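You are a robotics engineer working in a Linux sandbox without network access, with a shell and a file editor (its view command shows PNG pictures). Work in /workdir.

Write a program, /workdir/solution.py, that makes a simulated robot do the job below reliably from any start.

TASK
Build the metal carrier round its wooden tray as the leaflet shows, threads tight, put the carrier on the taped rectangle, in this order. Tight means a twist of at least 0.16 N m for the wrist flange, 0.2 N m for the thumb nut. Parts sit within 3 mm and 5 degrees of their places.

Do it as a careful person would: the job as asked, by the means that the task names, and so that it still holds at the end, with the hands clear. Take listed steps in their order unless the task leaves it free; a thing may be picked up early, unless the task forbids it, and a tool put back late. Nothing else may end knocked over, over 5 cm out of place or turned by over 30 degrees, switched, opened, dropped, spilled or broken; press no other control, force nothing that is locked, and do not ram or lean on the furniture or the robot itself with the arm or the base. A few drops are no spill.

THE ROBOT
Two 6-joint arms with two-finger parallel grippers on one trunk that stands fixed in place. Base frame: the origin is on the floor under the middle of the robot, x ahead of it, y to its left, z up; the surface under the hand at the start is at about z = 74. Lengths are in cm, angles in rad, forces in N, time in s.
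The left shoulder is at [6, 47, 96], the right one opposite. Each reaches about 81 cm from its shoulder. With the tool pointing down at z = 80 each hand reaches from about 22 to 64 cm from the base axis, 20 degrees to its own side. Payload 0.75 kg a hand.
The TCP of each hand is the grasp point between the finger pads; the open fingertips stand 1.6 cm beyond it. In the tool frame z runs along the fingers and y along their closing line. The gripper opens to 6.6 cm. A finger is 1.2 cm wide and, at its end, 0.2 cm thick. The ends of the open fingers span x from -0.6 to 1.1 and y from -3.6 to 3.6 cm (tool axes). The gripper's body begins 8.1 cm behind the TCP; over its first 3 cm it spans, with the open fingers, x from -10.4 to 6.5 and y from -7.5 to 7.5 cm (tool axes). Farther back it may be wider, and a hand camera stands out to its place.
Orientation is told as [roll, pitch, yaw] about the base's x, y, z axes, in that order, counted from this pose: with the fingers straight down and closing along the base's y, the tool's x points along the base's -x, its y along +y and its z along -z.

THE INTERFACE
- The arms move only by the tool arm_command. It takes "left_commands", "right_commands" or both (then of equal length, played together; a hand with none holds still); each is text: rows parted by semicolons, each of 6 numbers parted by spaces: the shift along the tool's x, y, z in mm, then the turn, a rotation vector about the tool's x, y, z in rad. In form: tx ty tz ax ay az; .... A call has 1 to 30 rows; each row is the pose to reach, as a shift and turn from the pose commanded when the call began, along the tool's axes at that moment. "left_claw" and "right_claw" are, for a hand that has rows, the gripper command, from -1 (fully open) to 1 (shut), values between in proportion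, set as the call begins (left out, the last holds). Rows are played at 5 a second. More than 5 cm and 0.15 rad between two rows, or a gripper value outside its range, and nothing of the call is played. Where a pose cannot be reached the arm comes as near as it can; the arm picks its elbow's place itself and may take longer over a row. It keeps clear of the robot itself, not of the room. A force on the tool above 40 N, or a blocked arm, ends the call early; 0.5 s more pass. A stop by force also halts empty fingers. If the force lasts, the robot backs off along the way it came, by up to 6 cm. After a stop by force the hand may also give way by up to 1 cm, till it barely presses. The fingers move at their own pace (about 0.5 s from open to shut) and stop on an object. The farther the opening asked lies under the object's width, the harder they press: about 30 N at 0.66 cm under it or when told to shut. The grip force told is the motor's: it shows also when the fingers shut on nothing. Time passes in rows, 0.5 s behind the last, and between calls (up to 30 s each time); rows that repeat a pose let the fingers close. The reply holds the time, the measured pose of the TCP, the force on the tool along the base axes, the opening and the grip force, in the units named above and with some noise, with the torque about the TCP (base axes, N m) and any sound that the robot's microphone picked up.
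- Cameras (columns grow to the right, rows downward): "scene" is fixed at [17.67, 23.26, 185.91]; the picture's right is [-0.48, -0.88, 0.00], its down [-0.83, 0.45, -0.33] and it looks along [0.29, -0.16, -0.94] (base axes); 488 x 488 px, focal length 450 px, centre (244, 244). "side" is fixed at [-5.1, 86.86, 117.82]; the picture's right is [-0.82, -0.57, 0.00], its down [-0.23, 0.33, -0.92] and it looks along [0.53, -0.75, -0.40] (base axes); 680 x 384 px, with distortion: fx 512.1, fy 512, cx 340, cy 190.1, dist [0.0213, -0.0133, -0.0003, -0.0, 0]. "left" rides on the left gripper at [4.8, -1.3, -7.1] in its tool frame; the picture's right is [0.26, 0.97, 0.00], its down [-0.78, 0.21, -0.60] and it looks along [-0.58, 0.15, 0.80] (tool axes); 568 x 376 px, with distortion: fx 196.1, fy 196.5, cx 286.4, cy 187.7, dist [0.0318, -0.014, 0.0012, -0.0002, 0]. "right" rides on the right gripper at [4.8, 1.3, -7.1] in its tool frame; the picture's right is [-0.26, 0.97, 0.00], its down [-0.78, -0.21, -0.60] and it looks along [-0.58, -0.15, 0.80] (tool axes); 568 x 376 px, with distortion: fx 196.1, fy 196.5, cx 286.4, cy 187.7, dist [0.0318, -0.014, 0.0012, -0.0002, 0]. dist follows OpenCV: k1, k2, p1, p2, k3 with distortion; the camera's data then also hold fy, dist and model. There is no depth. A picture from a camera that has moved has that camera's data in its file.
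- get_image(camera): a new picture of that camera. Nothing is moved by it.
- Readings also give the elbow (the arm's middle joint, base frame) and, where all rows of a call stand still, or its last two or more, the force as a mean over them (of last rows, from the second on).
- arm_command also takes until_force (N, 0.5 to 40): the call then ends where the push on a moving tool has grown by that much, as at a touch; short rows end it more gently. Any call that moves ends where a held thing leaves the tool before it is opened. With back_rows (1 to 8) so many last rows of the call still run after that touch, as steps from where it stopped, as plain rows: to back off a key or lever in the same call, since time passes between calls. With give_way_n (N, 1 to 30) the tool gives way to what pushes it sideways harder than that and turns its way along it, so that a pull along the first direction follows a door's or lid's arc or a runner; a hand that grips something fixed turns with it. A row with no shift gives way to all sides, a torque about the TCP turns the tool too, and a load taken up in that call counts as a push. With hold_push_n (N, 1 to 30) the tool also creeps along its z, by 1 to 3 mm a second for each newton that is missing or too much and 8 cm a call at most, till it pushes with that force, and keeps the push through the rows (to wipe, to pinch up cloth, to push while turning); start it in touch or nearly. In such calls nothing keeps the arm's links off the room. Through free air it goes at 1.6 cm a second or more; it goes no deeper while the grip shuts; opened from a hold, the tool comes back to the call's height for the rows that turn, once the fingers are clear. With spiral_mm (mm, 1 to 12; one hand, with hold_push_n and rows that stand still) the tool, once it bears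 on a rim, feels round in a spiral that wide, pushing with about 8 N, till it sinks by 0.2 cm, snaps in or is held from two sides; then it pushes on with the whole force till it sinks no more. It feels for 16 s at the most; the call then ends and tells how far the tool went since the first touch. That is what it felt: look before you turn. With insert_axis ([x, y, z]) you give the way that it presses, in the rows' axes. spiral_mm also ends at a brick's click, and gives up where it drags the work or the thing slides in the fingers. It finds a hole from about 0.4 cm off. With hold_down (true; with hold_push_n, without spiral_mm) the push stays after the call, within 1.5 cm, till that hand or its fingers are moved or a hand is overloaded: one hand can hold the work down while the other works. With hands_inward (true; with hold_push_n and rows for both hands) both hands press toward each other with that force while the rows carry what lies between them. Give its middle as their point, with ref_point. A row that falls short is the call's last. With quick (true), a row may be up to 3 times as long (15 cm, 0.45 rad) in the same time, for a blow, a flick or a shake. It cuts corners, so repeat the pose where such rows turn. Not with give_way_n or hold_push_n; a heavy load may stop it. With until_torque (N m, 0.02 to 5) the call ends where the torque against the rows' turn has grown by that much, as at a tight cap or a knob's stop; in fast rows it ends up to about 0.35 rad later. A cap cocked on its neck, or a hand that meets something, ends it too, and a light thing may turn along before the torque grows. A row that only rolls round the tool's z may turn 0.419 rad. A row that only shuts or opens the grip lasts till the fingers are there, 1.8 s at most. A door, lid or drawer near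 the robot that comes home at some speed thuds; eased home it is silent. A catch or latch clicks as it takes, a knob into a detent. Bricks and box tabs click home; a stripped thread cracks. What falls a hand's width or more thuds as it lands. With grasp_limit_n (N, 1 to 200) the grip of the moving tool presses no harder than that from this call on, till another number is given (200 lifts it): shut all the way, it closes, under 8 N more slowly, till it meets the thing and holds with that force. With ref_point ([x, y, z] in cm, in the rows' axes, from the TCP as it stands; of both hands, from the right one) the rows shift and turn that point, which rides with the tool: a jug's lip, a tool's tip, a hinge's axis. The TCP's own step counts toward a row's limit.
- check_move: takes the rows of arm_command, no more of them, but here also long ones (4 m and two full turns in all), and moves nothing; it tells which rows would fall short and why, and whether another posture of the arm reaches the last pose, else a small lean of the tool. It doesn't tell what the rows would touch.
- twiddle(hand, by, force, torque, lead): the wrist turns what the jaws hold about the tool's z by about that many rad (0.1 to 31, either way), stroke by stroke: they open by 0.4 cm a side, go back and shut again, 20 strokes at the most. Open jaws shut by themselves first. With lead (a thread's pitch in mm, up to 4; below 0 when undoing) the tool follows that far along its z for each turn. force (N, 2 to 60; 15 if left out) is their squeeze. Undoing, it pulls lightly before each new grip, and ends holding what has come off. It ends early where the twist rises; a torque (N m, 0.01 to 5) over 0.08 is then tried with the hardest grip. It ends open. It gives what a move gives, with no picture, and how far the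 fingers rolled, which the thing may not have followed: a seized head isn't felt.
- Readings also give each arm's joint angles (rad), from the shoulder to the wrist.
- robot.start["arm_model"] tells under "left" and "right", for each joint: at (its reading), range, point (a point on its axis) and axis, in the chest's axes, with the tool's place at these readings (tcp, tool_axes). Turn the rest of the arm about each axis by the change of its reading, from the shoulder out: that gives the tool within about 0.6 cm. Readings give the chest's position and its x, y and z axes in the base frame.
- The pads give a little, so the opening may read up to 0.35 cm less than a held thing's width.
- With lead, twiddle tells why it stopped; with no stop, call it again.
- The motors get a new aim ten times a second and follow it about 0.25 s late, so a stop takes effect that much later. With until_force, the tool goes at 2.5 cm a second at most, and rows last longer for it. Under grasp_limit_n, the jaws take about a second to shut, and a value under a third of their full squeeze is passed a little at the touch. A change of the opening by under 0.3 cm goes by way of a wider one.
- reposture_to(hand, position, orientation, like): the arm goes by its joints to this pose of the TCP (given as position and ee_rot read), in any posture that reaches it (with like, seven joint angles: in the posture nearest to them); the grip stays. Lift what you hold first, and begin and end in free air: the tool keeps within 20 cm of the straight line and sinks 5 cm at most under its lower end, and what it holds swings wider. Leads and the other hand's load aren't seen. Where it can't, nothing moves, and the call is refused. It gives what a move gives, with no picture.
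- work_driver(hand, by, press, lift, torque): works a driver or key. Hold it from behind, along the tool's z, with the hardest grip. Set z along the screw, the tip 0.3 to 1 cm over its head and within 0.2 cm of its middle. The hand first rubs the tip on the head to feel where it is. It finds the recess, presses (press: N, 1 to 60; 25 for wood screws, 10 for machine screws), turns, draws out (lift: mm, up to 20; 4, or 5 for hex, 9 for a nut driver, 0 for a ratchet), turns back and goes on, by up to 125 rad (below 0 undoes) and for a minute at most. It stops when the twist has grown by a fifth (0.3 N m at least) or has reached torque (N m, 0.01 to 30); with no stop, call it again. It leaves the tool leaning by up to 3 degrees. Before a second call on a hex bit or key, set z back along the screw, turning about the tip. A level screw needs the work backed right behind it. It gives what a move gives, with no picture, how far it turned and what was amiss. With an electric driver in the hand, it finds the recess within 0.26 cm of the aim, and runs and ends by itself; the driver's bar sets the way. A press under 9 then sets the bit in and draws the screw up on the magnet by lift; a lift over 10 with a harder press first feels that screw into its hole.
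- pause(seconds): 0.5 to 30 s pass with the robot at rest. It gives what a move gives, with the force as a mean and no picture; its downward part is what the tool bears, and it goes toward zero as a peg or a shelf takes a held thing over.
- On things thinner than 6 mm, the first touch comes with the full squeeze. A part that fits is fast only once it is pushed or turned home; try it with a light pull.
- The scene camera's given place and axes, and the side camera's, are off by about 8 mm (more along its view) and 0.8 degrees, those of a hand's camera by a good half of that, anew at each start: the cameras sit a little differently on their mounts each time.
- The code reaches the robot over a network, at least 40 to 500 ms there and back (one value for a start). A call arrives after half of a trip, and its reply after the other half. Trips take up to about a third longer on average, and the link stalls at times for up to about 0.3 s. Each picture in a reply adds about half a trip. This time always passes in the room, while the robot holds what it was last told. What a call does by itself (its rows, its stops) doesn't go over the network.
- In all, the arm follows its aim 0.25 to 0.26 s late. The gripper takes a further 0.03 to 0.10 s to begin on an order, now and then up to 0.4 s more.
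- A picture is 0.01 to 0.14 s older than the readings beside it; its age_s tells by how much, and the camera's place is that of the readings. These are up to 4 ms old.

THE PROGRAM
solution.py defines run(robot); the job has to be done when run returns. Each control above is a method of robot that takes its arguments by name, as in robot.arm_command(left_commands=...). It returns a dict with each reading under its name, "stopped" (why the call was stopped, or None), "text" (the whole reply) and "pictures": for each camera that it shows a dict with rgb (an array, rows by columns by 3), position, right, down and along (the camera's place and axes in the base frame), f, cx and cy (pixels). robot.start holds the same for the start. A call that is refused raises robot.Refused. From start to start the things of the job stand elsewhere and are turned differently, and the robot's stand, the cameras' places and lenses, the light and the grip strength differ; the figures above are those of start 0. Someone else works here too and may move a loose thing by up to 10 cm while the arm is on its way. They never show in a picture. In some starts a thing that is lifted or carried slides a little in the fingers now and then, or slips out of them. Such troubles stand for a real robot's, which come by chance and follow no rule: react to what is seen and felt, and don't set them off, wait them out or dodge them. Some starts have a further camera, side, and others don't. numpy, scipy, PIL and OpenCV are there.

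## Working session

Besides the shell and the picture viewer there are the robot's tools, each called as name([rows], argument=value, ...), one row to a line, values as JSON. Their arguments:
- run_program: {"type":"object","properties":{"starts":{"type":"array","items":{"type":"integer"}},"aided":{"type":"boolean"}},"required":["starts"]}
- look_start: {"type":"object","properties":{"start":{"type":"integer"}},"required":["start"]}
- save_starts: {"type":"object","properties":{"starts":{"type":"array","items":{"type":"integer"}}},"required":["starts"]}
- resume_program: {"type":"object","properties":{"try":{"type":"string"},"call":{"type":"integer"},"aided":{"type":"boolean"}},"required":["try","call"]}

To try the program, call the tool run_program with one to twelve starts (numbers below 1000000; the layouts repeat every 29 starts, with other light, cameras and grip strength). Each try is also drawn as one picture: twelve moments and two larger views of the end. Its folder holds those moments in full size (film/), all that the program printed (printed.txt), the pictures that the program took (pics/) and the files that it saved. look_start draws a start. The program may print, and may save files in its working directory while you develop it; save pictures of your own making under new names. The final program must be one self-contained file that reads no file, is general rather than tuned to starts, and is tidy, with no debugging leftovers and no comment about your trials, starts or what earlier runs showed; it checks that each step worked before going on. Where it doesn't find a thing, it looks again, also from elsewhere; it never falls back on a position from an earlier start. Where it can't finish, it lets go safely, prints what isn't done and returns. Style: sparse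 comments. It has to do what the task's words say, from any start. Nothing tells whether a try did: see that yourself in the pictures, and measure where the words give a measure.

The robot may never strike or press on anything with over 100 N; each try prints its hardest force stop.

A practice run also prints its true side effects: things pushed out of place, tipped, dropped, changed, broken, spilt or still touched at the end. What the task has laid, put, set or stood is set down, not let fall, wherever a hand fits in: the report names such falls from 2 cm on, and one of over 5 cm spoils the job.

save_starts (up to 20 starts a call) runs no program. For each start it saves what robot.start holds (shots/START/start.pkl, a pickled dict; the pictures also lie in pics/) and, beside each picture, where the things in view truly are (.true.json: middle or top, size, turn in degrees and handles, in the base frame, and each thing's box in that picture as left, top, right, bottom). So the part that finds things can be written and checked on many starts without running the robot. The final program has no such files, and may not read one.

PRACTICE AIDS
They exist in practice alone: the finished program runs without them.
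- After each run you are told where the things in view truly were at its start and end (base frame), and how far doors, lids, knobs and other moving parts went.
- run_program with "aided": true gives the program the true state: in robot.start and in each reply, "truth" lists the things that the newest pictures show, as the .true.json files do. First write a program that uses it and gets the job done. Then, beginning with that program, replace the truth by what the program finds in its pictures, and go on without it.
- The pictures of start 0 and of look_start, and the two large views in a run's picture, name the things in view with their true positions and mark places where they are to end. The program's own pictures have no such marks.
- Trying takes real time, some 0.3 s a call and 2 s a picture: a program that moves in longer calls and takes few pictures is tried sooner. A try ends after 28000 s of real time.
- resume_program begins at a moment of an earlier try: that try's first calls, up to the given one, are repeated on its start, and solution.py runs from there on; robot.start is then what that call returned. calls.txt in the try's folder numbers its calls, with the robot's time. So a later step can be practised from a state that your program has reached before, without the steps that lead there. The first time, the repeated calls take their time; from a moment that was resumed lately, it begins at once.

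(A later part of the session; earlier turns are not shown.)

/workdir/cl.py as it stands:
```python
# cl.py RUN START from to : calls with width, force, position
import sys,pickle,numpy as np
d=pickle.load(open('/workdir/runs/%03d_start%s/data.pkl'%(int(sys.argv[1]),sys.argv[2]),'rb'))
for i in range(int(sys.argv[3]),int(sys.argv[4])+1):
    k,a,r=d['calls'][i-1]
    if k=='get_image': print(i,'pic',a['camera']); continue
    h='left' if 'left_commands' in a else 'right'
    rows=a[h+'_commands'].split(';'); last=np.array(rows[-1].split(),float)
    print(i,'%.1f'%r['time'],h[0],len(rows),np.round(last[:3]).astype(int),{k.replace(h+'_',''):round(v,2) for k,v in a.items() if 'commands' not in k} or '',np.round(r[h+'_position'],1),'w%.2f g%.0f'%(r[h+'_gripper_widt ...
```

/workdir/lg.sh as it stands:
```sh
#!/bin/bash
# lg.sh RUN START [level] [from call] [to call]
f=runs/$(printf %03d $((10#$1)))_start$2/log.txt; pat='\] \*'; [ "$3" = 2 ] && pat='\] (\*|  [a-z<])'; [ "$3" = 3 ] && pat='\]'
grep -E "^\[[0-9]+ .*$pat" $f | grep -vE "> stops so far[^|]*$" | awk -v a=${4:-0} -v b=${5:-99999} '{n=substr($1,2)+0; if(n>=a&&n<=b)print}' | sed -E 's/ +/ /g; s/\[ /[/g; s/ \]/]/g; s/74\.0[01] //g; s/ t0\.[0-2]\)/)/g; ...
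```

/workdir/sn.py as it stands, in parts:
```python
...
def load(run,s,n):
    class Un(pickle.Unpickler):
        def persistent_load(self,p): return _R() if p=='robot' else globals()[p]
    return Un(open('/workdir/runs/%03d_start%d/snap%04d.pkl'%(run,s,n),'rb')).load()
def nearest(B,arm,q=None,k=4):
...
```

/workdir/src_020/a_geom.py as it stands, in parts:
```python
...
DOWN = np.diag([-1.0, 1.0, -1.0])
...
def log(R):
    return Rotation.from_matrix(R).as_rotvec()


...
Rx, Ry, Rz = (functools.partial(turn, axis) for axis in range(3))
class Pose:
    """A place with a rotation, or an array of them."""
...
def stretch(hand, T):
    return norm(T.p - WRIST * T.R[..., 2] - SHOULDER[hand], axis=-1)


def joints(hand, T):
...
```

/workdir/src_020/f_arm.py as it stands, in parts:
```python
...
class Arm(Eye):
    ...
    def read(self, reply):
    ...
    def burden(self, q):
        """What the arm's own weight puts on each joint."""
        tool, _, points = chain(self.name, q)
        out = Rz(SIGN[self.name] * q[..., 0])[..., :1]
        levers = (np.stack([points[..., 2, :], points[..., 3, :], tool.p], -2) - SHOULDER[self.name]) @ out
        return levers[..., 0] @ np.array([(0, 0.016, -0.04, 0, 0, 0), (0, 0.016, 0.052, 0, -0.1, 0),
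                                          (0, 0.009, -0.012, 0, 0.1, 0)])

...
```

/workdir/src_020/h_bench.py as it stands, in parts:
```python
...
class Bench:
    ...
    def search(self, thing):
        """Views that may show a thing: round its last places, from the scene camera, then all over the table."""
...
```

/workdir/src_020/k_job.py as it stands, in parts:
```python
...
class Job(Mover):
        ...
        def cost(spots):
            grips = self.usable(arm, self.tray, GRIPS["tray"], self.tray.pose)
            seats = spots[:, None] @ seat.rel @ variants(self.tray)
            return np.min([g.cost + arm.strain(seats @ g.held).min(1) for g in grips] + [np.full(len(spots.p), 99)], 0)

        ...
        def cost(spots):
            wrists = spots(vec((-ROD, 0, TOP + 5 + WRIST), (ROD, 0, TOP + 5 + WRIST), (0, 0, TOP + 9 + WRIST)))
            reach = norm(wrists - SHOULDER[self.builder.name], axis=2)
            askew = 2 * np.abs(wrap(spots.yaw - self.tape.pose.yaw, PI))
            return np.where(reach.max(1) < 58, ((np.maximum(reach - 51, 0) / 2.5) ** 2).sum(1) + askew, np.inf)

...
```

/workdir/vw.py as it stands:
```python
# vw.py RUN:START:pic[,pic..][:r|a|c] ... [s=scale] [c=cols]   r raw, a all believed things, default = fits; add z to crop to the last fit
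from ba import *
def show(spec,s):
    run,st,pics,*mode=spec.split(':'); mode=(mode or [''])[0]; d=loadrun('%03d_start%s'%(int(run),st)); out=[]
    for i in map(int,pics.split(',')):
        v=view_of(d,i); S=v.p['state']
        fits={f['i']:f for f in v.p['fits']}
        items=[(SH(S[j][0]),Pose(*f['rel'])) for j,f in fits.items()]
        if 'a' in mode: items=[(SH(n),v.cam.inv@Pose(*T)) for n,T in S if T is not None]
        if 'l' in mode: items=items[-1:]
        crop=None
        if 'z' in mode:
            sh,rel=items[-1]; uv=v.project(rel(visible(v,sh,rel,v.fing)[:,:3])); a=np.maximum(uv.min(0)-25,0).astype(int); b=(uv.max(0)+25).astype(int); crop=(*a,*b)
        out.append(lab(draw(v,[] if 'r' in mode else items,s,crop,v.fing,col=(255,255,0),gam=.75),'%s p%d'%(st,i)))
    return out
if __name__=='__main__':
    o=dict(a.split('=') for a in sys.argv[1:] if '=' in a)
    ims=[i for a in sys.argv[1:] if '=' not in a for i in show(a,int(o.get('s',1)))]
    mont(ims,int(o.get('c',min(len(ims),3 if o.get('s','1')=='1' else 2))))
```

```bash
cd /workdir && grep '^15 ' dry_all.txt | cut -c1-420; grep '^15 ' dry_all_old.txt | cut -c1-420; cat sn.py; W=170 ./lg.sh 20 73 1 0 490 | grep -E 'take|set_down|drag|STEP' | head -40; grep -o 'head/[-0-9]*([0-9]*)' dry_all.txt dry_syn.txt | awk -F'[()]' '$2>8' | sort | uniq -c
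```

```text
15 cpu 20 t 829 maxs 59.2 | R:flan/15(0) R:nut/25(0) R:carr/-15(1) | L:tray/30(1) | L:flan(0) L:nut(0) R:carr/15(1) | S2(40,7,-137) L:cart/-15(0) L:cart(0) L:cart/-15(0) L:cart(0) L:cart(0) | L:plat/-15(1) L:plat/-30(2) | R:head(0) L:head/51(21) L:head(0) | L:nut(0) R:nut/15(0) L:nut/-40(2) L:nut(0) | L:flan(0) | L:coup(1) L:coup/-48(4) L:coup(0) | R:carr/30(3) |
15 cpu 20 t 826 maxs 58.8 | R:flan/15(0) R:nut/-30(1) R:carr/-15(1) | L:tray/-45(2) | L:flan(0) L:nut(0) R:carr/15(1) | S2(40,8,-139) L:cart/-15(0) L:cart(0) L:cart/-15(0) L:cart(0) L:cart(0) | L:plat/-15(1) L:plat/-30(2) | R:head(0) L:head/-45(17) L:head/15(0) | L:nut(0) R:nut/15(0) L:nut/-30(2) L:nut(0) | L:flan(0) | L:coup(1) L:coup/-48(4) L:coup(0) | R:carr/30(2) |
from dev import *
class _R: Refused=ValueError
def load(run,s,n):
    class Un(pickle.Unpickler):
        def persistent_load(self,p): return _R() if p=='robot' else globals()[p]
    return Un(open('/workdir/runs/%03d_start%d/snap%04d.pkl'%(run,s,n),'rb')).load()
def nearest(B,arm,q=None,k=4):
    q=arm.angles if q is None else q
    balls=[np.c_[(arm.pose.inv@t.pose)(t.shape.balls()[:,:3]),t.shape.balls()[:,3]] for t in B.placed() if t.on(arm)]
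    c,r=arm_balls(arm.name,q,arm.width,balls); tool=chain(arm.name,q)[0]; out=[]
    for t in B.placed(arm):
        if len(t.shape.boxes):
            g=box_gaps(boxes_of([(t.shape,t.pose)]),c[:,None],r[:,None]); i=g.argmin(); out.append((round(float(g[i]),2),t.name,np.round(tool.inv(c[i]),1),np.round(t.pose.inv(c[i]),1)))
    return sorted(out,key=lambda o:o[0])[:k]
[0 0s p0] * STEP 0 finding the parts
[39 85s p18] * STEP 1 room for the tray
[41 90s p19] * take right flange (36.43 -15.20 y1.1) lean15 skew0 cost0.1
[57 117s p23] * set_down flange (30.00 1.00 y150.0) -> (29.90 1.00 73.68 y149.9)
[57 117s p23] * take right nut (31.43 -25.96 y0.2) lean25 skew0 cost0.4
[75 151s p27] * set_down nut (32.00 7.00 y180.0) -> (32.01 7.14 73.91 y-179.7)
[93 189s p31] * drag (57.29 -16.98 y-79.8) for (38.00 -15.00 y-94.8) -> (38.64 -15.19 74.03 y-96.7) [([38.2, -14.6, 82.9], -96.0)]
[93 189s p31] * STEP 2 the tray
[93 189s p31] * take left tray (45.65 7.30 y88.1) lean30 skew0 cost0.9
[129 243s p43] * STEP 3 room for building
[129 243s p43] * take left flange (29.93 1.09 y150.0) lean0 skew0 cost0.0
[149 289s p47] * set_down flange (38.00 43.00 y0.0) -> (37.84 43.03 73.83 y-0.1)
[149 289s p47] * take left nut (31.95 7.24 y-179.7) lean0 skew0 cost0.0
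[166 322s p51] * set_down nut (44.00 41.00 y0.0) -> (44.07 40.93 73.96 y-0.4)
[184 354s p55] * drag (38.66 -15.05 y-96.6) for (38.00 7.50 y-141.7) -> (38.47 6.91 73.99 y-143.2) [([38.2, 7.8, 82.9], -143.0)]
[184 354s p55] * take right nut (29.63 -35.73 y-0.1) lean41 skew0 cost1.0
[201 390s p59] * set_down nut (30.00 19.00 y-150.0) -> (29.94 19.12 73.80 y-150.3)
[201 390s p59] * STEP 4 the cartridges
[201 390s p59] * take left cartridge (47.20 29.86 75.37 y-90.0) lean-15 skew0 cost0.2
[228 436s p65] * take left cartridge (37.09 29.80 75.37 y-90.1) lean0 skew0 cost0.0
[250 470s p71] * take left cartridge (43.91 29.76 75.38 y-90.1) lean-15 skew0 cost0.2
[295 555s p81] * TROUBLE the cartridge has to be taken anew way_in<align<aim<insert<lodge<lodge2<install<persist
[295 555s p81] * take left cartridge (37.00 29.80 75.43 y89.6 t0.8) lean-15 skew0 cost0.2
[335 626s p92] * TROUBLE the cartridge has to be taken anew way_in<align<aim<insert<lodge<lodge2<install<persist
[335 626s p92] * take left cartridge (37.19 29.77 75.35 y89.7 t0.3) lean-15 skew0 cost0.2
[358 660s p98] * take left cartridge (40.55 29.78 75.38 y-90.1) lean0 skew0 cost0.0
[380 697s p104] * take left cartridge (33.73 29.81 75.37 y-90.1) lean15 skew0 cost0.2
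[417 748s p116] * STEP 5 the side plates
[417 748s p116] * take left plate (54.73 23.94 75.00 y7.1) lean-15 skew0 cost0.8
[446 791s p128] * take left plate (59.61 24.55 75.00 y6.9) lean-30 skew0 cost1.9
[488 851s p140] * STEP 6 the head
[488 851s p140] * take right head (41.56 -47.85 y65.0) lean0 skew0 cost0.0
      1 dry_all.txt:head/-45(13)
      1 dry_all.txt:head/-45(9)
      1 dry_all.txt:head/45(13)
      1 dry_all.txt:head/48(19)
      1 dry_all.txt:head/51(18)
      2 dry_all.txt:head/51(21)
      1 dry_syn.txt:head/-45(12)
      1 dry_syn.txt:head/-45(21)
      3 dry_syn.txt:head/35(10)
      1 dry_syn.txt:head/35(9)
      1 dry_syn.txt:head/41(11)
      1 dry_syn.txt:head/45(12)
      2 dry_syn.txt:head/45(14)
      1 dry_syn.txt:head/48(15)
```

```bash
cd /workdir && cat src/j_carrier.py
```

```text
# ---------------------------------------------------------------- sliding the carrier

FOOT = np.array([(-10.6, -9.4), (-4, -10.8), (4, -10.8), (10.6, -9.4), (10.6, -5), (13.6, -4.5), (13.6, 4.5), (10.6, 5),
                 (10.6, 9.4), (-10.6, 9.4), (-10.6, 5), (-13.6, 4.5), (-13.6, -4.5), (-10.6, -5)])
FOOT = np.r_[np.linspace(FOOT, np.roll(FOOT, 1, 0), 4, endpoint=False).reshape(-1, 2), grid((-5, 5), (-5, 5))]
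FOOT = np.c_[FOOT, np.full(len(FOOT), 0.2)]


def glide(*poses):
    """Table poses in small steps from one of these to the next."""
    out = [np.r_[poses[0].p[:2], poses[0].yaw][None]]
    for pose in poses[1:]:
        last = out[-1][-1]
        d = np.r_[pose.p[:2] - last[:2], wrap(pose.yaw - last[2])]
        out.append(np.linspace(last, last + d, 2 + int(norm(d * (1, 1, 13)) / 0.7))[1:])
    return flat(*np.vstack(out).T)


def trail(start, goal, side, bow):
    """Table poses along a curve on which the carrier follows the handle on that side like a trailer."""
    t = np.linspace(0, 1, 90)[:, None]
    pull = side * norm(goal.p - start.p) / 3
    a, b, c, d = start.p, start.p + bow[0] * pull * start.R[:, 0], goal.p - bow[1] * pull * goal.R[:, 0], goal.p
    at = (1 - t) ** 3 * a + 3 * t * (1 - t) ** 2 * b + 3 * t * t * (1 - t) * c + t ** 3 * d
    heading = side * ((1 - t) ** 2 * (b - a) + 2 * t * (1 - t) * (c - b) + t * t * (d - c))
    return flat(*at.T[:2], np.arctan2(heading[:, 1], heading[:, 0]))


class Mover(Hands):
    """Slides the carrier over the table by its handles."""

    def berth(self, poses):
        """The gap between the carrier at these poses and the table's edge or the things that stay where they are."""
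        R, middle, half = boxes_of((t.shape, t.pose) for t in self.placed(self.carrier, *self.arms, *self.loose()))
        gaps = [box_gaps((R, middle, half + 5 * np.abs(R[:, 2])), poses[i:i + 200](FOOT), 0) for i in range(0, len(poses.p), 200)]
        return np.minimum(np.concatenate(gaps), 0.4 * (self.inland(poses.p) - 8))

    def course(self, goal, tries=1):
        """Of so many free paths for the carrier the one with the least in its way, or None."""
        start, paths = self.carrier.pose, []
        need = min(1.5, self.berth(start[None])[0] - 0.2, self.berth(goal[None])[0] - 0.2)
        for wide in np.linspace(0, 1, 120):
            shares = 0.5 + wide * rng.uniform(-0.5, 0.5, 2).repeat(3)
            middle = start.nudged(shares * goal.minus(start) + 9 * wide * rng.normal(size=6) * (1, 1, 0, 0, 0, 0.02))
            path = glide(start, middle, goal)
            if self.berth(path).min() > need - wide:
                paths.append(path)
            if len(paths) == tries:
                break
        return min(paths, key=lambda path: len(path.p) + 25 * len(self.in_way(path)), default=None)

    def swept(self, path):
        return [(self.carrier.shape, pose) for pose in path[::-3]]

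    def in_way(self, path):
        boxes = boxes_of(self.swept(path))
        return [t for t in self.loose() if box_gaps(boxes, t.pose(t.shape.balls()[:, :3]), t.shape.balls()[:, 3]) < 1.2]

    def towing(self, path, side=0, gap=-0.03):
        """The arm and grip that take the carrier farthest along a path, and through how many of its poses."""
        plans = []
        for arm in self.arms:
            grips = self.usable(arm, self.carrier, GRIPS["carrier"], path[0], gap)
            for grip in grips[side * grips.pose.p[:, 0] >= 0]:
                cost = grip.cost + arm.strain(path @ grip.pose)
                n = np.argmax(np.r_[cost, np.inf] > max(7, cost[0] + 1))
                plans.append((cost[:n].max() - 30 * n / len(cost), n, arm, grip))
        best = None
        for score, n, arm, grip in sorted(plans, key=lambda plan: plan[0])[:40]:
            if best and best[0] <= score:
                break
            gaps = self.room(arm, self.carrier, width=grip.gape)(joints(arm.name, path[:n] @ grip.pose))
            free = np.argmax(np.r_[gaps, -9] < min(0.8, gaps[0] - 0.2))
            score += 30 * (n - free) / len(path.p)
            if free >= min(5, len(path.p)) and not (best and best[0] <= score):
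                best = score, arm, grip, free
        return best and best[1:]

    def drag(self, path, side=0, within=0.6):
        """Slides the carrier along a path for as far as one grip takes it and it keeps to the path."""
        carrier = self.carrier
        plan = self.towing(path, side) or self.towing(path) or self.towing(path, 0, -0.45) or self.towing(path, 0, -0.9)
        if not plan:
            raise Trouble("neither hand gets at the carrier's handles")
        arm, grip, n = plan
        self.grasp(arm, carrier, grip)
        rel, handle = carrier.pose.inv @ arm.pose, grip.pose(grip.pad)

        def pull(poses):
            done = arm.follow([np.r_[[arm.angles], joints(arm.name, poses @ rel)]], 0.7, free=False)
            carrier.stand(arm.pose @ rel.inv)
            swing = lever(-carrier.pose.R @ handle)
            carrier.mark.cov = swing @ spread(0.5, 0.5, 0.01, 0.001, 0.001, 0.1) @ swing.T
            if not self.spot(self.picture(arm), carrier, least=0.015, whole=True):
                raise Unseen(carrier)
            return done and arm.width > 0.5 and norm(arm.pose(grip.pad) - carrier.pose(handle)) < 1.5

        try:
            for i in range(1, n, 20):
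                stretch_of = path[i:min(i + 20, n)]
                if not pull(stretch_of) or norm(carrier.pose.minus(stretch_of[-1]) * (1, 1, 0, 0, 0, 13)) > 3.5:
                    return
            lead = np.zeros(3)
            for _ in range(4 * (n == len(path.p))):
                miss = (path[-1](handle) - carrier.pose(handle)) * (1, 1, 0)
                lead = lead + 0.8 * miss
                if norm(miss) < within or not pull(glide(carrier.pose, path[-1].shifted(lead))[1:]):
                    return
        finally:
            arm.rest()
            arm.jaws(grip.gape, 4)
            arm.line(arm.pose.shifted((grip.above + 0.5) * carrier.pose.R @ grip.up), 0.8, free=False)

    def review(self):
        """Makes sure from above that the loose things still are where they were."""
        for arm in self.arms:
            self.park(arm)
        view = self.picture(self.scene)
        for thing in [t for t in (self.carrier, self.tray, *self.loose()) if t.mark]:
            fit = self.fit(view, thing, thing.pose, thing.mark.cov + spread(0.3, 0.3, 0.01, 0.001, 0.001, 0.01), True)
            if (fit.part < 0.3 or fit.share + fit.tint < 1.4) and (not self.confirm(thing) or thing.tilt):
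                raise Unseen(thing)

    def shift_carrier(self, goal):
        path, drags = None, 0
        for _ in range(12):
            if norm(goal.minus(self.carrier.pose) * (1, 1, 0, 0, 0, 13)) < 1.6 + 0.5 * drags:
                return
            self.review()
            path = path or self.course(goal, 12)
            if path is None:
                raise Trouble("the carrier has no free way")
            blocking = self.in_way(path)
            if not blocking:
                self.drag(path)
                drags += 1
            if not any([self.relay(thing, self.builder, keep_out=self.swept(path)) for thing in blocking]):
                path = None
        raise Trouble("the carrier does not get to its place")

    def make_way(self, thing, taker, keep_out):
        """Where no loose thing is to blame, slides the carrier off; the step then begins anew."""
        super().make_way(thing, taker, keep_out)
        here = self.carrier.pose
        for far, bearing in grid((7, 12, 18), ROUND[::2])[:0 if keep_out or self.graspable(thing) else None]:
            path = glide(here, here.shifted(far * Rz(bearing)[:, 0]))
            if self.berth(path).min() > min(0.8, self.berth(path[:1])[0] - 0.2) and not self.in_way(path[6:]):
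                with self.supposing():
                    self.carrier.stand(path[-1])
                    frees = self.graspable(thing)
                plan = frees and self.towing(path)
                if plan and plan[2] == len(path.p):
                    self.drag(path)
                    raise Trouble(f"the carrier was in the way of the {thing.name}")

    def station(self, cost, suits):
        """The cheapest free place for the carrier that suits, asking less each time; cost rates an array of poses."""
        now = self.carrier.pose
        for ease in (0.0, 0.5, 0.9, 1.2):
            spots = flat(*(grid(np.arange(26, 66, 1.5), np.arange(-45, 46, 1.5), now.yaw + np.arange(-7, 8) * PI / 12)
                           + ease * vec(1, 1, 0.2)).T)
            price = cost(spots) + 0.03 * norm(spots.p - now.p, axis=1) + 0.8 * np.abs(wrap(spots.yaw - now.yaw))
            spots, price = spots[np.isfinite(price)], price[np.isfinite(price)]
            gap = self.berth(spots)
            price = np.where(gap > 1.2 - 0.8 * ease, price + np.maximum(3.5 - gap, 0), np.inf)
            for i in peaks(np.c_[spots.p, 12 * spots.R[:, :2, 0]], -price, 2.5 - ease, 40):
                if self.course(spots[i]) is not None:
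                    with self.supposing():
                        for thing in self.in_way(spots[i][None]):
                            thing.lose()
                        self.carrier.stand(spots[i])
                        if suits(ease):
                            return spots[i]
        raise Trouble("there is no place to build the carrier")

    def deliver(self):
        """Slides the carrier onto the middle of the rectangle."""
        carrier, handles = self.carrier, vec((-HANDLE, 0, 0), (HANDLE, 0, 0))
        self.confirm(self.tape)
        for _ in range(12):
            goals = self.tape.pose @ variants(self.tape) @ Pose((0, 0.7, 0))
            start = carrier.pose
            goal = goals[np.argmax(goals.R[:, :, 0] @ start.R[:, 0])]
            misses = norm((goal(handles) - start(handles))[:, :2], axis=1)
            if misses.max() < 0.3:
                return
            path, side = glide(start, goal), SIDES[misses.argmax()]
            if norm(goal.p - start.p) > 12:
                side = np.sign((goal.p - start.p) @ goal.R[:, 0])
                paths = [trail(start, goal, side, bow) for bow in grid((1, 0.7, 0.45), (1, 1.4))]
                path = max(paths, key=lambda poses: min(self.berth(poses).min(), 1))
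                if self.berth(path).min() < 0:
                    path, side = self.course(goal), 0
            self.drag(path, side, 0.12)
            view = self.look(carrier.pose.p + 6 * EZ, 30, 38) if norm(goal.p - carrier.pose.p) < 6 else None
            if view:
                self.spot(view, self.tape)
                self.measure([view], carrier)
        raise Trouble("the carrier does not come to rest on the rectangle")
```

```bash
cd /workdir && cat > q14.py <<'E'
import glob,re,numpy as np
for f in sorted(glob.glob('runs/0[12]*/log.txt')):
    L=open(f).read().split('\n')
    for i,l in enumerate(L):
        m=re.search(r'\* take (left|right) head \(([-\d.]+) ([-\d.]+).*lean(-?\d+) skew\S+ cost([\d.]+)',l)
        if m:
            s=(6,47) if m[1]=='left' else (6,-47); r=np.hypot(float(m[2])-s[0],float(m[3])-s[1])
            stops=0; end=''
            for k in L[i+1:]:
                stops+='stops so far' in k and 'stopped in' in k
                if re.search(r'\* (set_down|installed|TROUBLE)',k): end=k.split('* ')[1][:40]; break
            if float(m[5])>3 or stops: print(f[5:-8],m[1],'r%.1f'%r,'lean',m[4],'cost',m[5],'stops',stops,end)
E
python q14.py
```

```text
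014_start9 left r69.7 lean 45 cost 2.9 stops 4 TROUBLE the left arm is held up go<trave
015_start10 left r61.5 lean 15 cost 1.5 stops 3 TROUBLE the left arm is held up go<trave
015_start20 right r69.4 lean -45 cost 25.7 stops 2 set_down head (35.00 -1.50 74.00 y135.0 
015_start6 left r65.7 lean 30 cost 7.2 stops 0 set_down head (45.00 43.00 74.00 y-15.0 
015_start7 right r66.0 lean 30 cost 6.6 stops 0 TROUBLE the head is not where it should 
015_start7 right r66.0 lean 30 cost 6.4 stops 0 TROUBLE the head is not where it should 
015_start7 right r66.1 lean 30 cost 7.0 stops 0 TROUBLE the head is not where it should 
015_start7 right r66.0 lean 30 cost 6.5 stops 0 TROUBLE the head is not where it should 
015_start7 right r66.0 lean 30 cost 6.4 stops 0 TROUBLE the head is not where it should 
015_start9 left r65.7 lean 30 cost 5.8 stops 1 installed head [-0.06 -0.06 0.12|0.2 -0.
017_start15 left r68.0 lean 45 cost 8.8 stops 0 set_down head (40.00 47.00 74.00 y0.0 t0
017_start17 right r59.2 lean 25 cost 8.4 stops 0 TROUBLE the head has slipped out check_h
017_start17 right r58.7 lean 25 cost 8.4 stops 0 set_down head (37.00 -0.50 74.00 y150.0 
017_start18 left r68.9 lean -45 cost 14.9 stops 2 set_down head (53.00 47.00 74.00 y120.0 
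017_start19 right r67.6 lean 48 cost 14.1 stops 0 set_down head (29.50 -15.00 74.00 y-90.0
017_start19 left r66.4 lean 45 cost 12.1 stops 0 set_down head (39.50 47.00 74.00 y165.0 
017_start21 left r67.0 lean 45 cost 11.3 stops 0 set_down head (40.00 46.00 74.00 y0.0 t0
017_start24 left r64.2 lean -45 cost 4.0 stops 0 installed head [-0.02 0.20 0.10|-0.4 -0.
017_start25 left r65.5 lean 45 cost 5.0 stops 0 installed head [-0.02 -0.00 0.08|0.1 0.0
017_start26 left r64.9 lean -45 cost 5.1 stops 0 installed head [-0.03 0.05 0.16|-0.7 -0.
017_start32 left r63.8 lean -45 cost 3.6 stops 0 installed head [0.01 0.10 0.01|-0.7 0.0 
018_start44 left r66.7 lean -45 cost 7.6 stops 0 set_down head (62.00 44.50 74.00 y-150.0
018_start64 left r69.1 lean 41 cost 22.8 stops 0 set_down head (37.50 43.50 74.00 y0.0 t0
018_start65 right r66.1 lean 45 cost 5.8 stops 0 TROUBLE the fingers miss the head grasp<
018_start65 right r66.6 lean 45 cost 6.4 stops 0 TROUBLE the fingers miss the head grasp<
018_start65 right r66.5 lean 45 cost 6.2 stops 0 TROUBLE the fingers miss the head grasp<
018_start65 right r66.4 lean 45 cost 6.0 stops 0 TROUBLE the fingers miss the head grasp<
018_start65 right r66.3 lean 45 cost 5.9 stops 0 TROUBLE the fingers miss the head grasp<
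018_start65 right r66.2 lean 45 cost 5.8 stops 0 set_down head (36.50 -14.00 74.00 y105.0
018_start65 left r68.0 lean -45 cost 10.2 stops 0 TROUBLE the head has to be taken another
018_start65 left r72.4 lean 51 cost 27.6 stops 0 TROUBLE the head has to be taken another
018_start65 left r67.6 lean -45 cost 11.7 stops 0 set_down head (42.50 52.00 74.00 y-15.0 
018_start69 left r62.3 lean 15 cost 10.7 stops 0 set_down head (54.00 33.50 74.00 y-150.0
018_start71 left r65.1 lean -45 cost 4.8 stops 0 installed head [0.02 0.03 0.06|0.3 -0.1 
020_start11 left r63.9 lean -30 cost 11.0 stops 0 set_down head (46.00 38.50 74.00 y-75.0 
020_start21 left r67.1 lean 45 cost 11.7 stops 0 set_down head (40.00 46.00 74.00 y0.0 t0
020_start26 left r63.0 lean -45 cost 3.2 stops 0 installed head [0.09 0.15 0.09|-0.3 -0.3
020_start28 right r56.6 lean 15 cost 3.6 stops 0 set_down head (31.00 -3.50 74.00 y-45.0 
020_start73 left r70.6 lean -45 cost 19.6 stops 7 TROUBLE the left arm is held up go<trave
020_start73 left r71.0 lean -45 cost 26.8 stops 0 TROUBLE the fingers do not get round the
020_start73 left r71.1 lean -45 cost 29.9 stops 0 TROUBLE the fingers do not get round the
020_start73 left r71.1 lean -45 cost 29.3 stops 7 TROUBLE the left arm is held up go<trave
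020_start73 left r70.5 lean -45 cost 21.7 stops 7 TROUBLE the left arm is held up go<trave
020_start96 left r69.6 lean 51 cost 18.6 stops 0 set_down head (43.50 50.00 74.00 y0.0 t0
```

```bash
cd /workdir && python - <<'E'
from sn import *
B=load(20,73,524); a=B.left
print(np.round(a.angles,3),np.round(a.x[:6],3),'burden',a.burden(a.angles)[1],'stretch',stretch('left',a.pose)); print(nearest(B,a))
d=pickle.load(open('/workdir/runs/020_start73/data.pkl','rb'))
for i in range(516,530):
    k,ar,r=d['calls'][i-1]
    if k=='arm_command':
        q=joints('left',Pose(r['left_position'],Rz(r['left_ee_rot'][2])@Ry(r['left_ee_rot'][1])@Rx(r['left_ee_rot'][0])@DOWN))
        print(i,np.round(q,3),r['left_joint angles'],'%.2f'%a.burden(q)[1],np.round(r['left_elbow']))
E
ls runs/020_start73/film | head -20
```

```text
[ 1.168  1.016  1.041 -0.222  0.373  0.285] [ 0.007 -0.006  0.005  0.013 -0.019 -0.028] burden 1.955585371454343 stretch 55.26406237905394
[(0.64, 'carrier', array([ 9. ,  1.6, -5.3]), array([13.9,  5.3,  1.8])), (0.83, 'plate', array([ 1.3,  6. , -9.2]), array([1.9, 9.1, 9.5])), (5.46, 'tray', array([ 1. ,  4. , -5.8]), array([12.4, 11.2,  7.2])), (6.23, 'cartridge', array([ 1.3,  6. , -9.2]), array([10.1,  2.5,  8.1]))]
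516 [ 1.148  1.095  0.95  -0.275  0.338  0.355] [1.148, 1.096, 0.0, 0.949, -0.276, 0.339, 0.354] 2.00 [ 18.  20. 104.]
517 [ 1.148  1.06   1.015 -0.268  0.322  0.349] [1.148, 1.059, 0.0, 1.016, -0.262, 0.323, 0.34] 1.97 [ 18.  20. 106.]
519 [ 1.152  1.05   1.042 -0.292  0.292  0.376] [1.152, 1.051, 0.0, 1.04, -0.291, 0.293, 0.374] 1.96 [ 17.  20. 106.]
520 [ 1.153  1.046  1.032 -0.258  0.329  0.341] [1.152, 1.045, 0.0, 1.031, -0.255, 0.33, 0.337] 1.96 [ 18.  21. 106.]
521 [ 1.157  1.038  1.061 -0.278  0.295  0.359] [1.157, 1.038, 0.0, 1.059, -0.274, 0.297, 0.353] 1.95 [ 18.  21. 106.]
522 [ 1.157  1.03   1.058 -0.246  0.333  0.328] [1.157, 1.031, 0.0, 1.056, -0.243, 0.333, 0.323] 1.95 [ 18.  21. 106.]
523 [ 1.165  1.021  1.085 -0.28   0.31   0.366] [1.164, 1.021, 0.0, 1.084, -0.276, 0.312, 0.361] 1.94 [ 17.  21. 107.]
524 [ 1.164  1.021  1.034 -0.237  0.396  0.316] [1.164, 1.021, 0.0, 1.035, -0.237, 0.398, 0.316] 1.96 [ 18.  21. 106.]
525 [ 1.163  1.019  1.05  -0.225  0.395  0.304] [1.164, 1.021, 0.0, 1.049, -0.227, 0.396, 0.307] 1.95 [ 18.  21. 106.]
526 [ 1.166  1.011  1.075 -0.242  0.37   0.324] [1.168, 1.012, 0.0, 1.073, -0.244, 0.372, 0.325] 1.94 [ 17.  20. 107.]
527 [ 1.265  1.01   0.961 -0.296  0.547  0.422] [1.264, 1.011, 0.0, 0.958, -0.297, 0.55, 0.421] 1.97 [ 14.  20. 107.]
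528 [ 1.257  1.01   0.992 -0.306  0.516  0.431] [1.257, 1.011, 0.0, 0.991, -0.305, 0.517, 0.429] 1.96 [ 15.  20. 107.]
529 [ 1.168  1.012  0.93  -0.598  0.51   0.837] [1.168, 1.012, 0.0, 0.929, -0.595, 0.515, 0.833] 1.99 [ 17.  21. 107.]
00_0s.png
01_38s.png
02_90s.png
03_134s.png
04_181s.png
05_253s.png
06_383s.png
07_529s.png
08_657s.png
09_773s.png
10_958s.png
11_1104s.png
```

View /workdir/runs/020_start73/film.png

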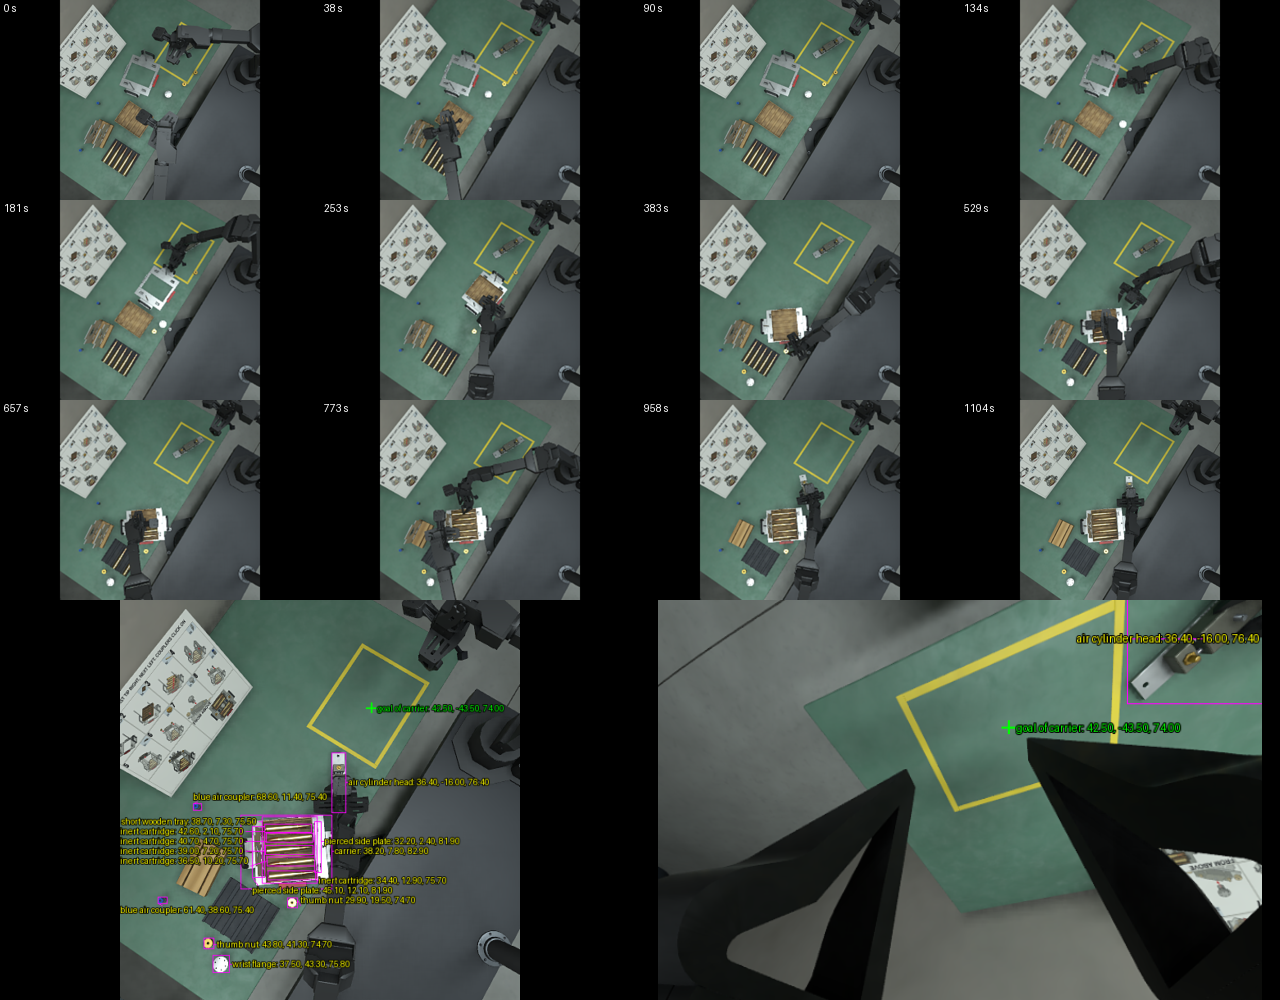

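```bash
cd /workdir && W=230 ./lg.sh 20 85 3 833 905 | cut -c1-230 | head -70
```

```text
[833 1522s p194] dipped [0.09 -0.04 0.84|-0.2 0.6 0.0] w1.41 F[-7. 5. 3.] T[5.55 0.19 21.] y-25 t2
[834 1523s p194] lower True calls 1 [0.08 -0.08 0.24|-0.1 0.0 0.0] w1.41 F[9. -11. 1.] T[5.45 0.18 20.4] y-25 t2
[835 1524s p194] <arm_command> heard: snap
[837 1528s p194] * click True w2.59 F[4. -3. 3.] T[5.46 0.08 20.1] y-24 t0
[841 1532s p195] 194 left carrier sh0.82 ti0.82 pa0.04 off0.3 d [-0.03 -0.04 0.01] [0. -0. 0.2]
[841 1532s p195] 194 left head sh0.87 ti0.85 pa0.35 off1.1 d [-0.03 -0.01 -0.01] [0. 0.7 -0.2]
[841 1532s p195] 194 left coupler sh0.86 ti0.80 pa1.00 off0.8 d [-0.19 -0.07 -0.1] [-0. -0.2 -0.]
[841 1532s p195] * installed coupler [0.06 -0.14 -0.05|0.0 0.0 -0.0] T[5.46 0.08 20.1] y-24 t0
[841 1532s p195] * STEP 10 the carrier onto the rectangle
[844 1542s p196] 195 right rectangle sh1.00 ti1.00 pa0.40 off3.2 d [-0.43 -0.21 -0.19] [-0.2 0.1 0.]
[846 1546s p197] 196 right carrier sh0.80 ti0.42 pa0.20 off1.5 d [-0.02 -0.01 0.1] [0.1 0.1 -0.1]
[848 1549s p197] settle True 1 [0.00 -0.02 0.08|0.5 0.1 -0.0]
[849 1551s p197] settle True 0 [-0.08 -0.06 0.01|0.1 0.0 0.2]
[852 1558s p198] 197 right carrier sh0.58 ti0.48 pa0.24 off1.9 d [0.09 -0.05 -0.11] [-0. 0.1 -0.5]
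[852 1558s p198] 197 right carrier sh0.60 ti0.48 pa0.24 off1.4 d [0.08 -0.02 -0.24] [-0.1 0.4 -0.5]
[855 1562s p198] * TROUBLE the carrier is not where it should be pull<drag<deliver<persist
[858 1571s p199] 198 left carrier sh0.81 ti0.81 pa0.86 off1.3 d [0.03 -0.1 0.02] [0.2 0.1 -0.3]
[861 1579s p200] 199 right rectangle sh1.00 ti1.00 pa0.30 off2.2 d [-0.24 -0.09 -0.12] [-0.2 0. 0.1]
[863 1583s p201] 200 right carrier sh0.79 ti0.77 pa0.21 off1.0 d [-0.01 0.01 0.05] [0.1 0.1 0.1]
[864 1584s p201] settle True 0 [-0.05 0.01 -0.01|-0.3 0.0 0.2]
[865 1586s p201] settle True 0 [-0.08 -0.04 -0.01|-0.3 0.0 0.2]
[869 1593s p202] 201 right carrier sh0.63 ti0.51 pa0.30 off0.7 d [0.12 0.04 0.] [0.1 0.1 -0.5]
[869 1593s p202] 201 right carrier sh0.62 ti0.51 pa0.30 off0.3 d [0.12 0.04 -0.01] [0.1 0.1 -0.5]
[872 1598s p202] * TROUBLE the carrier is not where it should be pull<drag<deliver<persist
[874 1602s p203] 202 right carrier sh0.74 ti0.74 pa0.75 off2.3 d [0.25 0.04 0.06] [0.1 0.3 -0.3]
[876 1606s p204] 203 right rectangle sh1.00 ti1.00 pa0.40 off1.5 d [-0.04 -0.06 -0.08] [0. 0. 0.]
[878 1609s p205] 204 right carrier sh0.81 ti0.79 pa0.23 off1.1 d [-0.23 0.01 0.03] [0. 0.1 -0.1]
[879 1611s p205] settle True 0 [-0.09 0.01 0.05|-0.3 0.1 0.3]
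[882 1615s p205] settle True 2 [-0.07 -0.07 0.00|-0.1 0.3 0.2]
[885 1620s p206] 205 right carrier sh0.64 ti0.50 pa0.29 off0.8 d [0.03 -0.04 -0.05] [-0. 0.1 -0.2]
[885 1620s p206] 205 right carrier sh0.63 ti0.51 pa0.29 off0.6 d [0.03 -0.04 -0.1] [-0.1 0.1 -0.3]
[888 1625s p206] * TROUBLE the carrier is not where it should be pull<drag<deliver<persist
[890 1629s p207] 206 right carrier sh0.77 ti0.86 pa0.75 off3.5 d [-0.04 -0.12 0.02] [0. 0.6 -0.]
[892 1632s p208] 207 right rectangle sh0.86 ti0.75 pa0.33 off1.3 d [-0.11 0.05 -0.03] [-0. -0.1 0.5]
[894 1635s p209] 208 right carrier sh0.82 ti0.80 pa0.22 off0.7 d [-0.05 0.07 0.] [0. 0.1 0.]
[895 1637s p209] settle True 0 [-0.01 -0.14 0.05|-0.2 -0.1 0.0]
[896 1638s p209] settle True 0 [-0.00 -0.09 0.03|0.0 -0.2 0.1]
[899 1643s p210] 209 right carrier sh0.66 ti0.45 pa0.29 off1.0 d [0.02 -0.05 -0.06] [-0. 0. -0.]
[899 1643s p210] 209 right carrier sh0.66 ti0.43 pa0.29 off0.8 d [0.05 -0.04 -0.15] [-0.2 0.1 -0.2]
[902 1648s p210] * TROUBLE the carrier is not where it should be pull<drag<deliver<persist
[904 1652s p211] 210 right carrier sh0.74 ti0.77 pa0.81 off2.3 d [-0.03 -0.11 0.03] [0.1 0.3 -0.1]
```

```bash
cd /workdir && W=230 ./lg.sh 20 85 3 905 990 | grep -v settle | cut -c1-200 | head -40;  W=230 ./lg.sh 20 21 3 1075 1155 | grep -v settle | cut -c1-200| head -40; python vw.py 20:85:198,202,206:r 20:85:198,202,206:a s=1 c=3; python cl.py 20 85 846 856
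```

```text
[906 1655s p212] 211 right rectangle sh0.98 ti0.93 pa0.40 off1.2 d [0. -0.05 -0.07] [-0. 0. -0.]
[908 1658s p213] 212 right carrier sh0.82 ti0.80 pa0.21 off0.5 d [-0.04 -0.01 -0.03] [0. -0. 0.1]
[913 1665s p214] 213 right carrier sh0.66 ti0.56 pa0.29 off0.9 d [0.09 0.05 -0.05] [0. 0. -0.2]
[913 1665s p214] 213 right carrier sh0.66 ti0.55 pa0.29 off0.8 d [0.12 0.06 -0.15] [-0.2 0.1 -0.4]
[915 1669s p215] 214 right carrier sh0.65 ti0.58 pa0.28 off0.9 d [-0.02 0.06 -0.04] [0.1 0. 0.1]
[915 1669s p215] 214 right carrier sh0.63 ti0.53 pa0.29 off0.7 d [-0.01 0.07 -0.13] [-0.1 0.1 0.]
[917 1673s p216] 215 right carrier sh0.65 ti0.62 pa0.29 off1.1 d [-0.12 0.05 -0.05] [0.1 0.1 0.8]
[917 1673s p216] 215 right carrier sh0.64 ti0.57 pa0.29 off0.4 d [-0.13 0.05 -0.05] [0.1 0.1 0.8]
[919 1677s p217] 216 right carrier sh0.65 ti0.61 pa0.29 off1.2 d [-0.21 0.02 -0.07] [0. 0. 1.2]
[919 1677s p217] 216 right carrier sh0.64 ti0.52 pa0.29 off0.9 d [-0.19 0.02 -0.16] [-0.2 0.1 1.1]
[921 1680s p218] 217 right carrier sh0.66 ti0.54 pa0.30 off1.0 d [-0.32 0.02 -0.04] [0.1 0.1 1.6]
[921 1680s p218] 217 right carrier sh0.63 ti0.48 pa0.29 off1.2 d [-0.27 0.02 -0.22] [-0.3 0.1 1.3]
[923 1682s p219] 218 right carrier sh0.64 ti0.59 pa0.29 off1.3 d [-0.14 0.06 -0.07] [0. -0. 1.]
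[923 1682s p219] 218 right carrier sh0.61 ti0.51 pa0.29 off1.5 d [-0.07 0.04 -0.26] [-0.5 0. 0.6]
[925 1685s p220] 219 right carrier sh0.64 ti0.57 pa0.29 off0.9 d [-0.15 0.04 -0.05] [0. 0. 1.2]
[925 1685s p220] 219 right carrier sh0.62 ti0.47 pa0.29 off1.0 d [-0.1 0.03 -0.17] [-0.3 0.1 1.]
[928 1690s p220] * drag (36.45 -12.71 y-85.5) for (37.96 -33.70 y-89.8) -> (37.51 -33.70 73.97 y-88.3) [([37.2, -33.6, 82.9], -88.0)]
[930 1693s p221] 220 right rectangle sh1.00 ti0.99 pa0.51 off0.3 d [0.09 0.01 -0.] [-0. -0. -0.1]
[930 1693s p221] 220 right carrier sh0.89 ti0.99 pa0.13 off0.5 d [0.1 0.05 0.01] [0. 0. -0.1]
[932 1699s p222] 221 right carrier sh0.82 ti0.52 pa0.19 off2.6 d [-0.03 0.07 -0.06] [0.3 0.4 0.]
[938 1707s p223] 222 right carrier sh0.65 ti0.34 pa0.25 off2.8 d [0.23 -0.02 -0.16] [0.3 0.2 0.7]
[938 1707s p223] 222 right carrier sh0.60 ti0.33 pa0.26 off1.6 d [0.29 -0.12 -0.31] [0.3 -0. 1.]
[941 1712s p223] * TROUBLE the carrier is not where it should be pull<drag<deliver<persist
[943 1716s p224] 223 right carrier sh0.62 ti0.77 pa0.61 off2.8 d [0.23 0.02 -0.09] [0.3 0.4 0.9]
[943 1716s p224] 223 right carrier sh0.65 ti0.78 pa0.61 off2.2 d [0.17 0.07 -0.1] [0.8 0.7 1.1]
[945 1721s p225] 224 right rectangle sh1.00 ti1.00 pa0.16 off1.4 d [-0.06 0.18 -0.08] [0. 0.1 0.1]
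[947 1725s p226] 225 right rectangle sh0.98 ti0.50 pa0.03 off0.4 d [-0.04 0.08 -0.] [0. 0. -0.2]
[949 1728s p227] 226 right rectangle sh0.99 ti1.00 pa0.09 off0.6 d [-0.01 -0. -0.01] [0.1 0.1 0.1]
[951 1734s p228] 227 right carrier sh0.82 ti0.61 pa0.20 off1.6 d [-0.04 0.06 -0.02] [0.2 0.2 -0.3]
[956 1740s p229] 228 right carrier sh0.65 ti0.33 pa0.25 off2.6 d [0.09 0.01 -0.15] [0.2 0.2 0.5]
[956 1740s p229] 228 right carrier sh0.67 ti0.33 pa0.25 off1.4 d [0.08 0.02 -0.22] [0.5 0.1 0.4]
[959 1745s p229] * TROUBLE the carrier is not where it should be pull<drag<deliver<persist
[961 1748s p230] 229 right carrier sh0.71 ti0.84 pa0.71 off3.4 d [-0.02 -0.01 -0.08] [0.4 0.4 0.1]
[963 1753s p231] 230 right rectangle sh0.98 ti1.00 pa0.19 off1.1 d [-0.04 0.02 0.05] [-0.1 -0. -0.1]
[965 1755s p232] 231 right rectangle sh0.93 ti1.00 pa0.25 off1.1 d [-0.02 -0.01 -0.04] [0.1 -0.1 -0.]
[967 1762s p233] 232 right carrier sh0.82 ti0.49 pa0.20 off2.4 d [0.03 0.12 -0.02] [0.3 0.3 0.2]
[972 1768s p234] 233 right carrier sh0.68 ti0.32 pa0.25 off2.2 d [0.06 -0.01 -0.12] [0.2 0.1 0.3]
[972 1768s p234] 233 right carrier sh0.71 ti0.32 pa0.25 off1.3 d [0.05 -0.01 -0.19] [0.5 -0. 0.2]
[975 1773s p234] * TROUBLE the carrier is not where it should be pull<drag<deliver<persist
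[977 1776s p235] 234 right carrier sh0.68 ti0.80 pa0.69 off2.9 d [-0.07 -0.08 -0.08] [0.3 0.3 -0.2]
[1075 1855s p251] * drag (38.07 10.20 y-140.7) for (43.33 -43.11 y-89.6) -> (43.84 -43.11 74.05 y-92.0) [([43.0, -43.5, 82.9], -93.0)]
[1077 1859s p252] 251 right rectangle sh0.96 ti1.00 pa0.47 off0.3 d [0. 0.01 0.02] [-0. 0. -0.2]
[1077 1859s p252] 251 right carrier sh0.93 ti0.83 pa0.12 off0.4 d [-0. -0.06 0.01] [-0. -0. -0.3]
[1079 1866s p253] 252 right carrier sh0.84 ti0.49 pa0.20 off1.9 d [-0.06 -0.03 0.03] [-0.1 -0.3 0.1]
[1084 1873s p254] 253 right carrier sh0.57 ti0.50 pa0.28 off1.5 d [-0.1 0.01 0.06] [-0.1 -0.2 -0.3]
[1084 1873s p254] 253 right carrier sh0.57 ti0.50 pa0.28 off0.8 d [-0.07 0.01 0.06] [-0.1 -0.3 -0.2]
[1087 1878s p254] * TROUBLE the carrier is not where it should be pull<drag<deliver<persist
[1089 1882s p255] 254 right carrier sh0.75 ti0.78 pa0.64 off0.6 d [-0.05 0.01 0.] [0. -0.1 -0.6]
[1091 1889s p256] 255 right rectangle sh1.00 ti1.00 pa0.30 off1.0 d [-0.08 -0.06 0.05] [-0.1 -0. 0.1]
[1094 1900s p257] 256 right carrier sh0.77 ti0.67 pa0.19 off1.5 d [-0.11 -0.03 0.03] [-0.2 -0.1 0.1]
[1099 1906s p258] 257 right carrier sh0.52 ti0.27 pa0.23 off1.2 d [-0.13 -0.05 -0.05] [-0.1 0.1 -0.2]
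[1099 1906s p258] 257 right carrier sh0.52 ti0.27 pa0.24 off0.5 d [-0.13 -0.05 -0.04] [-0.2 0.2 -0.1]
[1102 1911s p258] * TROUBLE the carrier is not where it should be pull<drag<deliver<persist
[1104 1916s p259] 258 right carrier sh0.72 ti0.53 pa0.67 off1.2 d [0.03 0.06 0.02] [0.2 0. -0.3]
[1106 1920s p260] 259 right rectangle sh1.00 ti1.00 pa0.35 off1.1 d [-0.01 0.06 -0.03] [-0.1 -0.1 0.1]
[1108 1926s p261] 260 right carrier sh0.77 ti0.61 pa0.19 off1.7 d [-0.14 -0.07 -0.01] [-0.2 -0.1 -0.]
[1113 1932s p262] 261 right carrier sh0.53 ti0.25 pa0.24 off0.9 d [-0.02 -0.01 -0.04] [-0.1 0.1 0.1]
[1113 1932s p262] 261 right carrier sh0.53 ti0.25 pa0.24 off0.5 d [-0.03 -0.01 -0.03] [-0.2 0.2 0.]
[1116 1937s p262] * TROUBLE the carrier is not where it should be pull<drag<deliver<persist
[1118 1940s p263] 262 right carrier sh0.73 ti0.75 pa0.70 off0.7 d [0.09 0.01 0.04] [0. -0.1 -0.3]
[1120 1945s p264] 263 right rectangle sh0.99 ti1.00 pa0.17 off0.6 d [-0.03 0.03 0.03] [-0. -0. 0.1]
[1122 1948s p265] 264 right rectangle sh1.00 ti1.00 pa0.34 off0.9 d [0.01 0.02 -0.02] [-0.1 -0.1 0.1]
[1124 1955s p266] 265 right carrier sh0.77 ti0.61 pa0.19 off1.5 d [-0.14 -0.01 -0.02] [-0.2 -0.1 0.2]
[1129 1961s p267] 266 right carrier sh0.52 ti0.25 pa0.24 off0.9 d [-0.03 -0.02 -0.04] [-0. 0.1 -0.]
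[1129 1961s p267] 266 right carrier sh0.52 ti0.25 pa0.24 off0.4 d [-0.04 -0.03 -0.05] [-0.1 0.1 -0.]
[1132 1967s p267] * TROUBLE the carrier is not where it should be pull<drag<deliver<persist
[1134 1970s p268] 267 right carrier sh0.68 ti0.69 pa0.65 off1.2 d [-0.01 0.38 -0.01] [0.1 -0.1 -0.7]
[1134 1970s p268] 267 right carrier sh0.69 ti0.68 pa0.65 off1.4 d [-0. 0.42 0.02] [0.7 -0. -0.6]
[1136 1975s p269] 268 right rectangle sh1.00 ti1.00 pa0.27 off1.9 d [0.14 -0.01 0.12] [-0. -0. 0.]
[1138 1982s p270] 269 right carrier sh0.78 ti0.76 pa0.23 off1.1 d [0.06 -0.26 -0.] [-0. -0.1 0.5]
[1143 1988s p271] 270 right carrier sh0.79 ti0.54 pa0.33 off0.9 d [0.12 0.03 0.04] [0.1 0.1 -0.5]
[1145 1990s p272] 271 right carrier sh0.78 ti0.53 pa0.33 off0.8 d [0.13 0.03 0.04] [0. 0.1 -0.5]
[1147 1991s p273] 272 right carrier sh0.78 ti0.53 pa0.33 off0.9 d [0.11 0.04 0.05] [0. 0. -0.5]
[1150 1996s p273] * drag (43.40 -43.03 y-90.6) for (43.42 -43.19 y-89.5) -> (43.39 -43.21 74.03 y-89.7) [([42.6, -43.7, 82.9], -90.0)]
[1152 2000s p274] 273 right rectangle sh1.00 ti1.00 pa0.69 off0.5 d [0.06 -0.06 -0.01] [-0.1 -0. -0.1]
[1152 2000s p274] 273 right carrier sh0.92 ti0.86 pa0.21 off0.6 d [0.02 -0.15 -0.01] [-0. 0. -0.1]
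[1153 2003s p274] * END ['a nut took a twist of only 0.19 N m', 'a nut took a twist of only 0.20 N m']
[1153 2003s p274] real 2144 cpu 120
[1153 2003s p274] left x [-0.11 -0.51 0.68 -0.58 1.18 -2.36] [0.09 0.02 -0.35] [0.28 -0.38 0.19] stick [0.4 0.9 1.4 -0.2 -0. 0.2]
[1153 2003s p274] right x [0.64 -0.08 0.06 -0.1 -0.51 -2.69] [-0.25 -0.02 0.63] [0.85 0.06 0.08] stick [0.1 1.2 -0.2 -0.2 -0.5 -0.3]
846 pic right
847 1547.8 r 3 [ 1 -1  9]  [36.2  6.7 81.8] w3.05 g0 [-11 -14   3]  
848 1548.8 r 2 [-3  8 -9]  [36.3  6.8 81.9] w3.05 g0 [ 8 11 -1]  
849 1550.8 r 7 [ 3 -9 31]  [36.3  8.1 80.1] w3.05 g0 [-10 -15   4]  
850 1552.5 r 5 [-2  8 -9] {'grasp_limit_n': 200, 'claw': 1.0} [36.3  8.1 80. ] w0.94 g33 [-3 -2 -2]  
851 1557.5 r 22 [-22 -94 -80]  [36.6 -4.  79.8] w0.91 g34 [ 6 14 -5]  
852 pic right
853 1559.3 r 2 [ 6 -3  9]  [36.5 -4.  79.8] w0.91 g34 [-1  0  0]  
854 1560.7 r 4 [0 0 0] {'claw': 0.09} [36.5 -4.  79.8] w3.02 g0 [-2  0 -2]  
855 1562.5 r 6 [  0   4 -34]  [36.6 -5.7 82. ] w3.02 g0 [ 9 10 -7]  
856 1567.0 r 19 [  30 -216 -436]  [ 32.2 -49.5 104.1] w3.02 g0 [11  0  3]  
```

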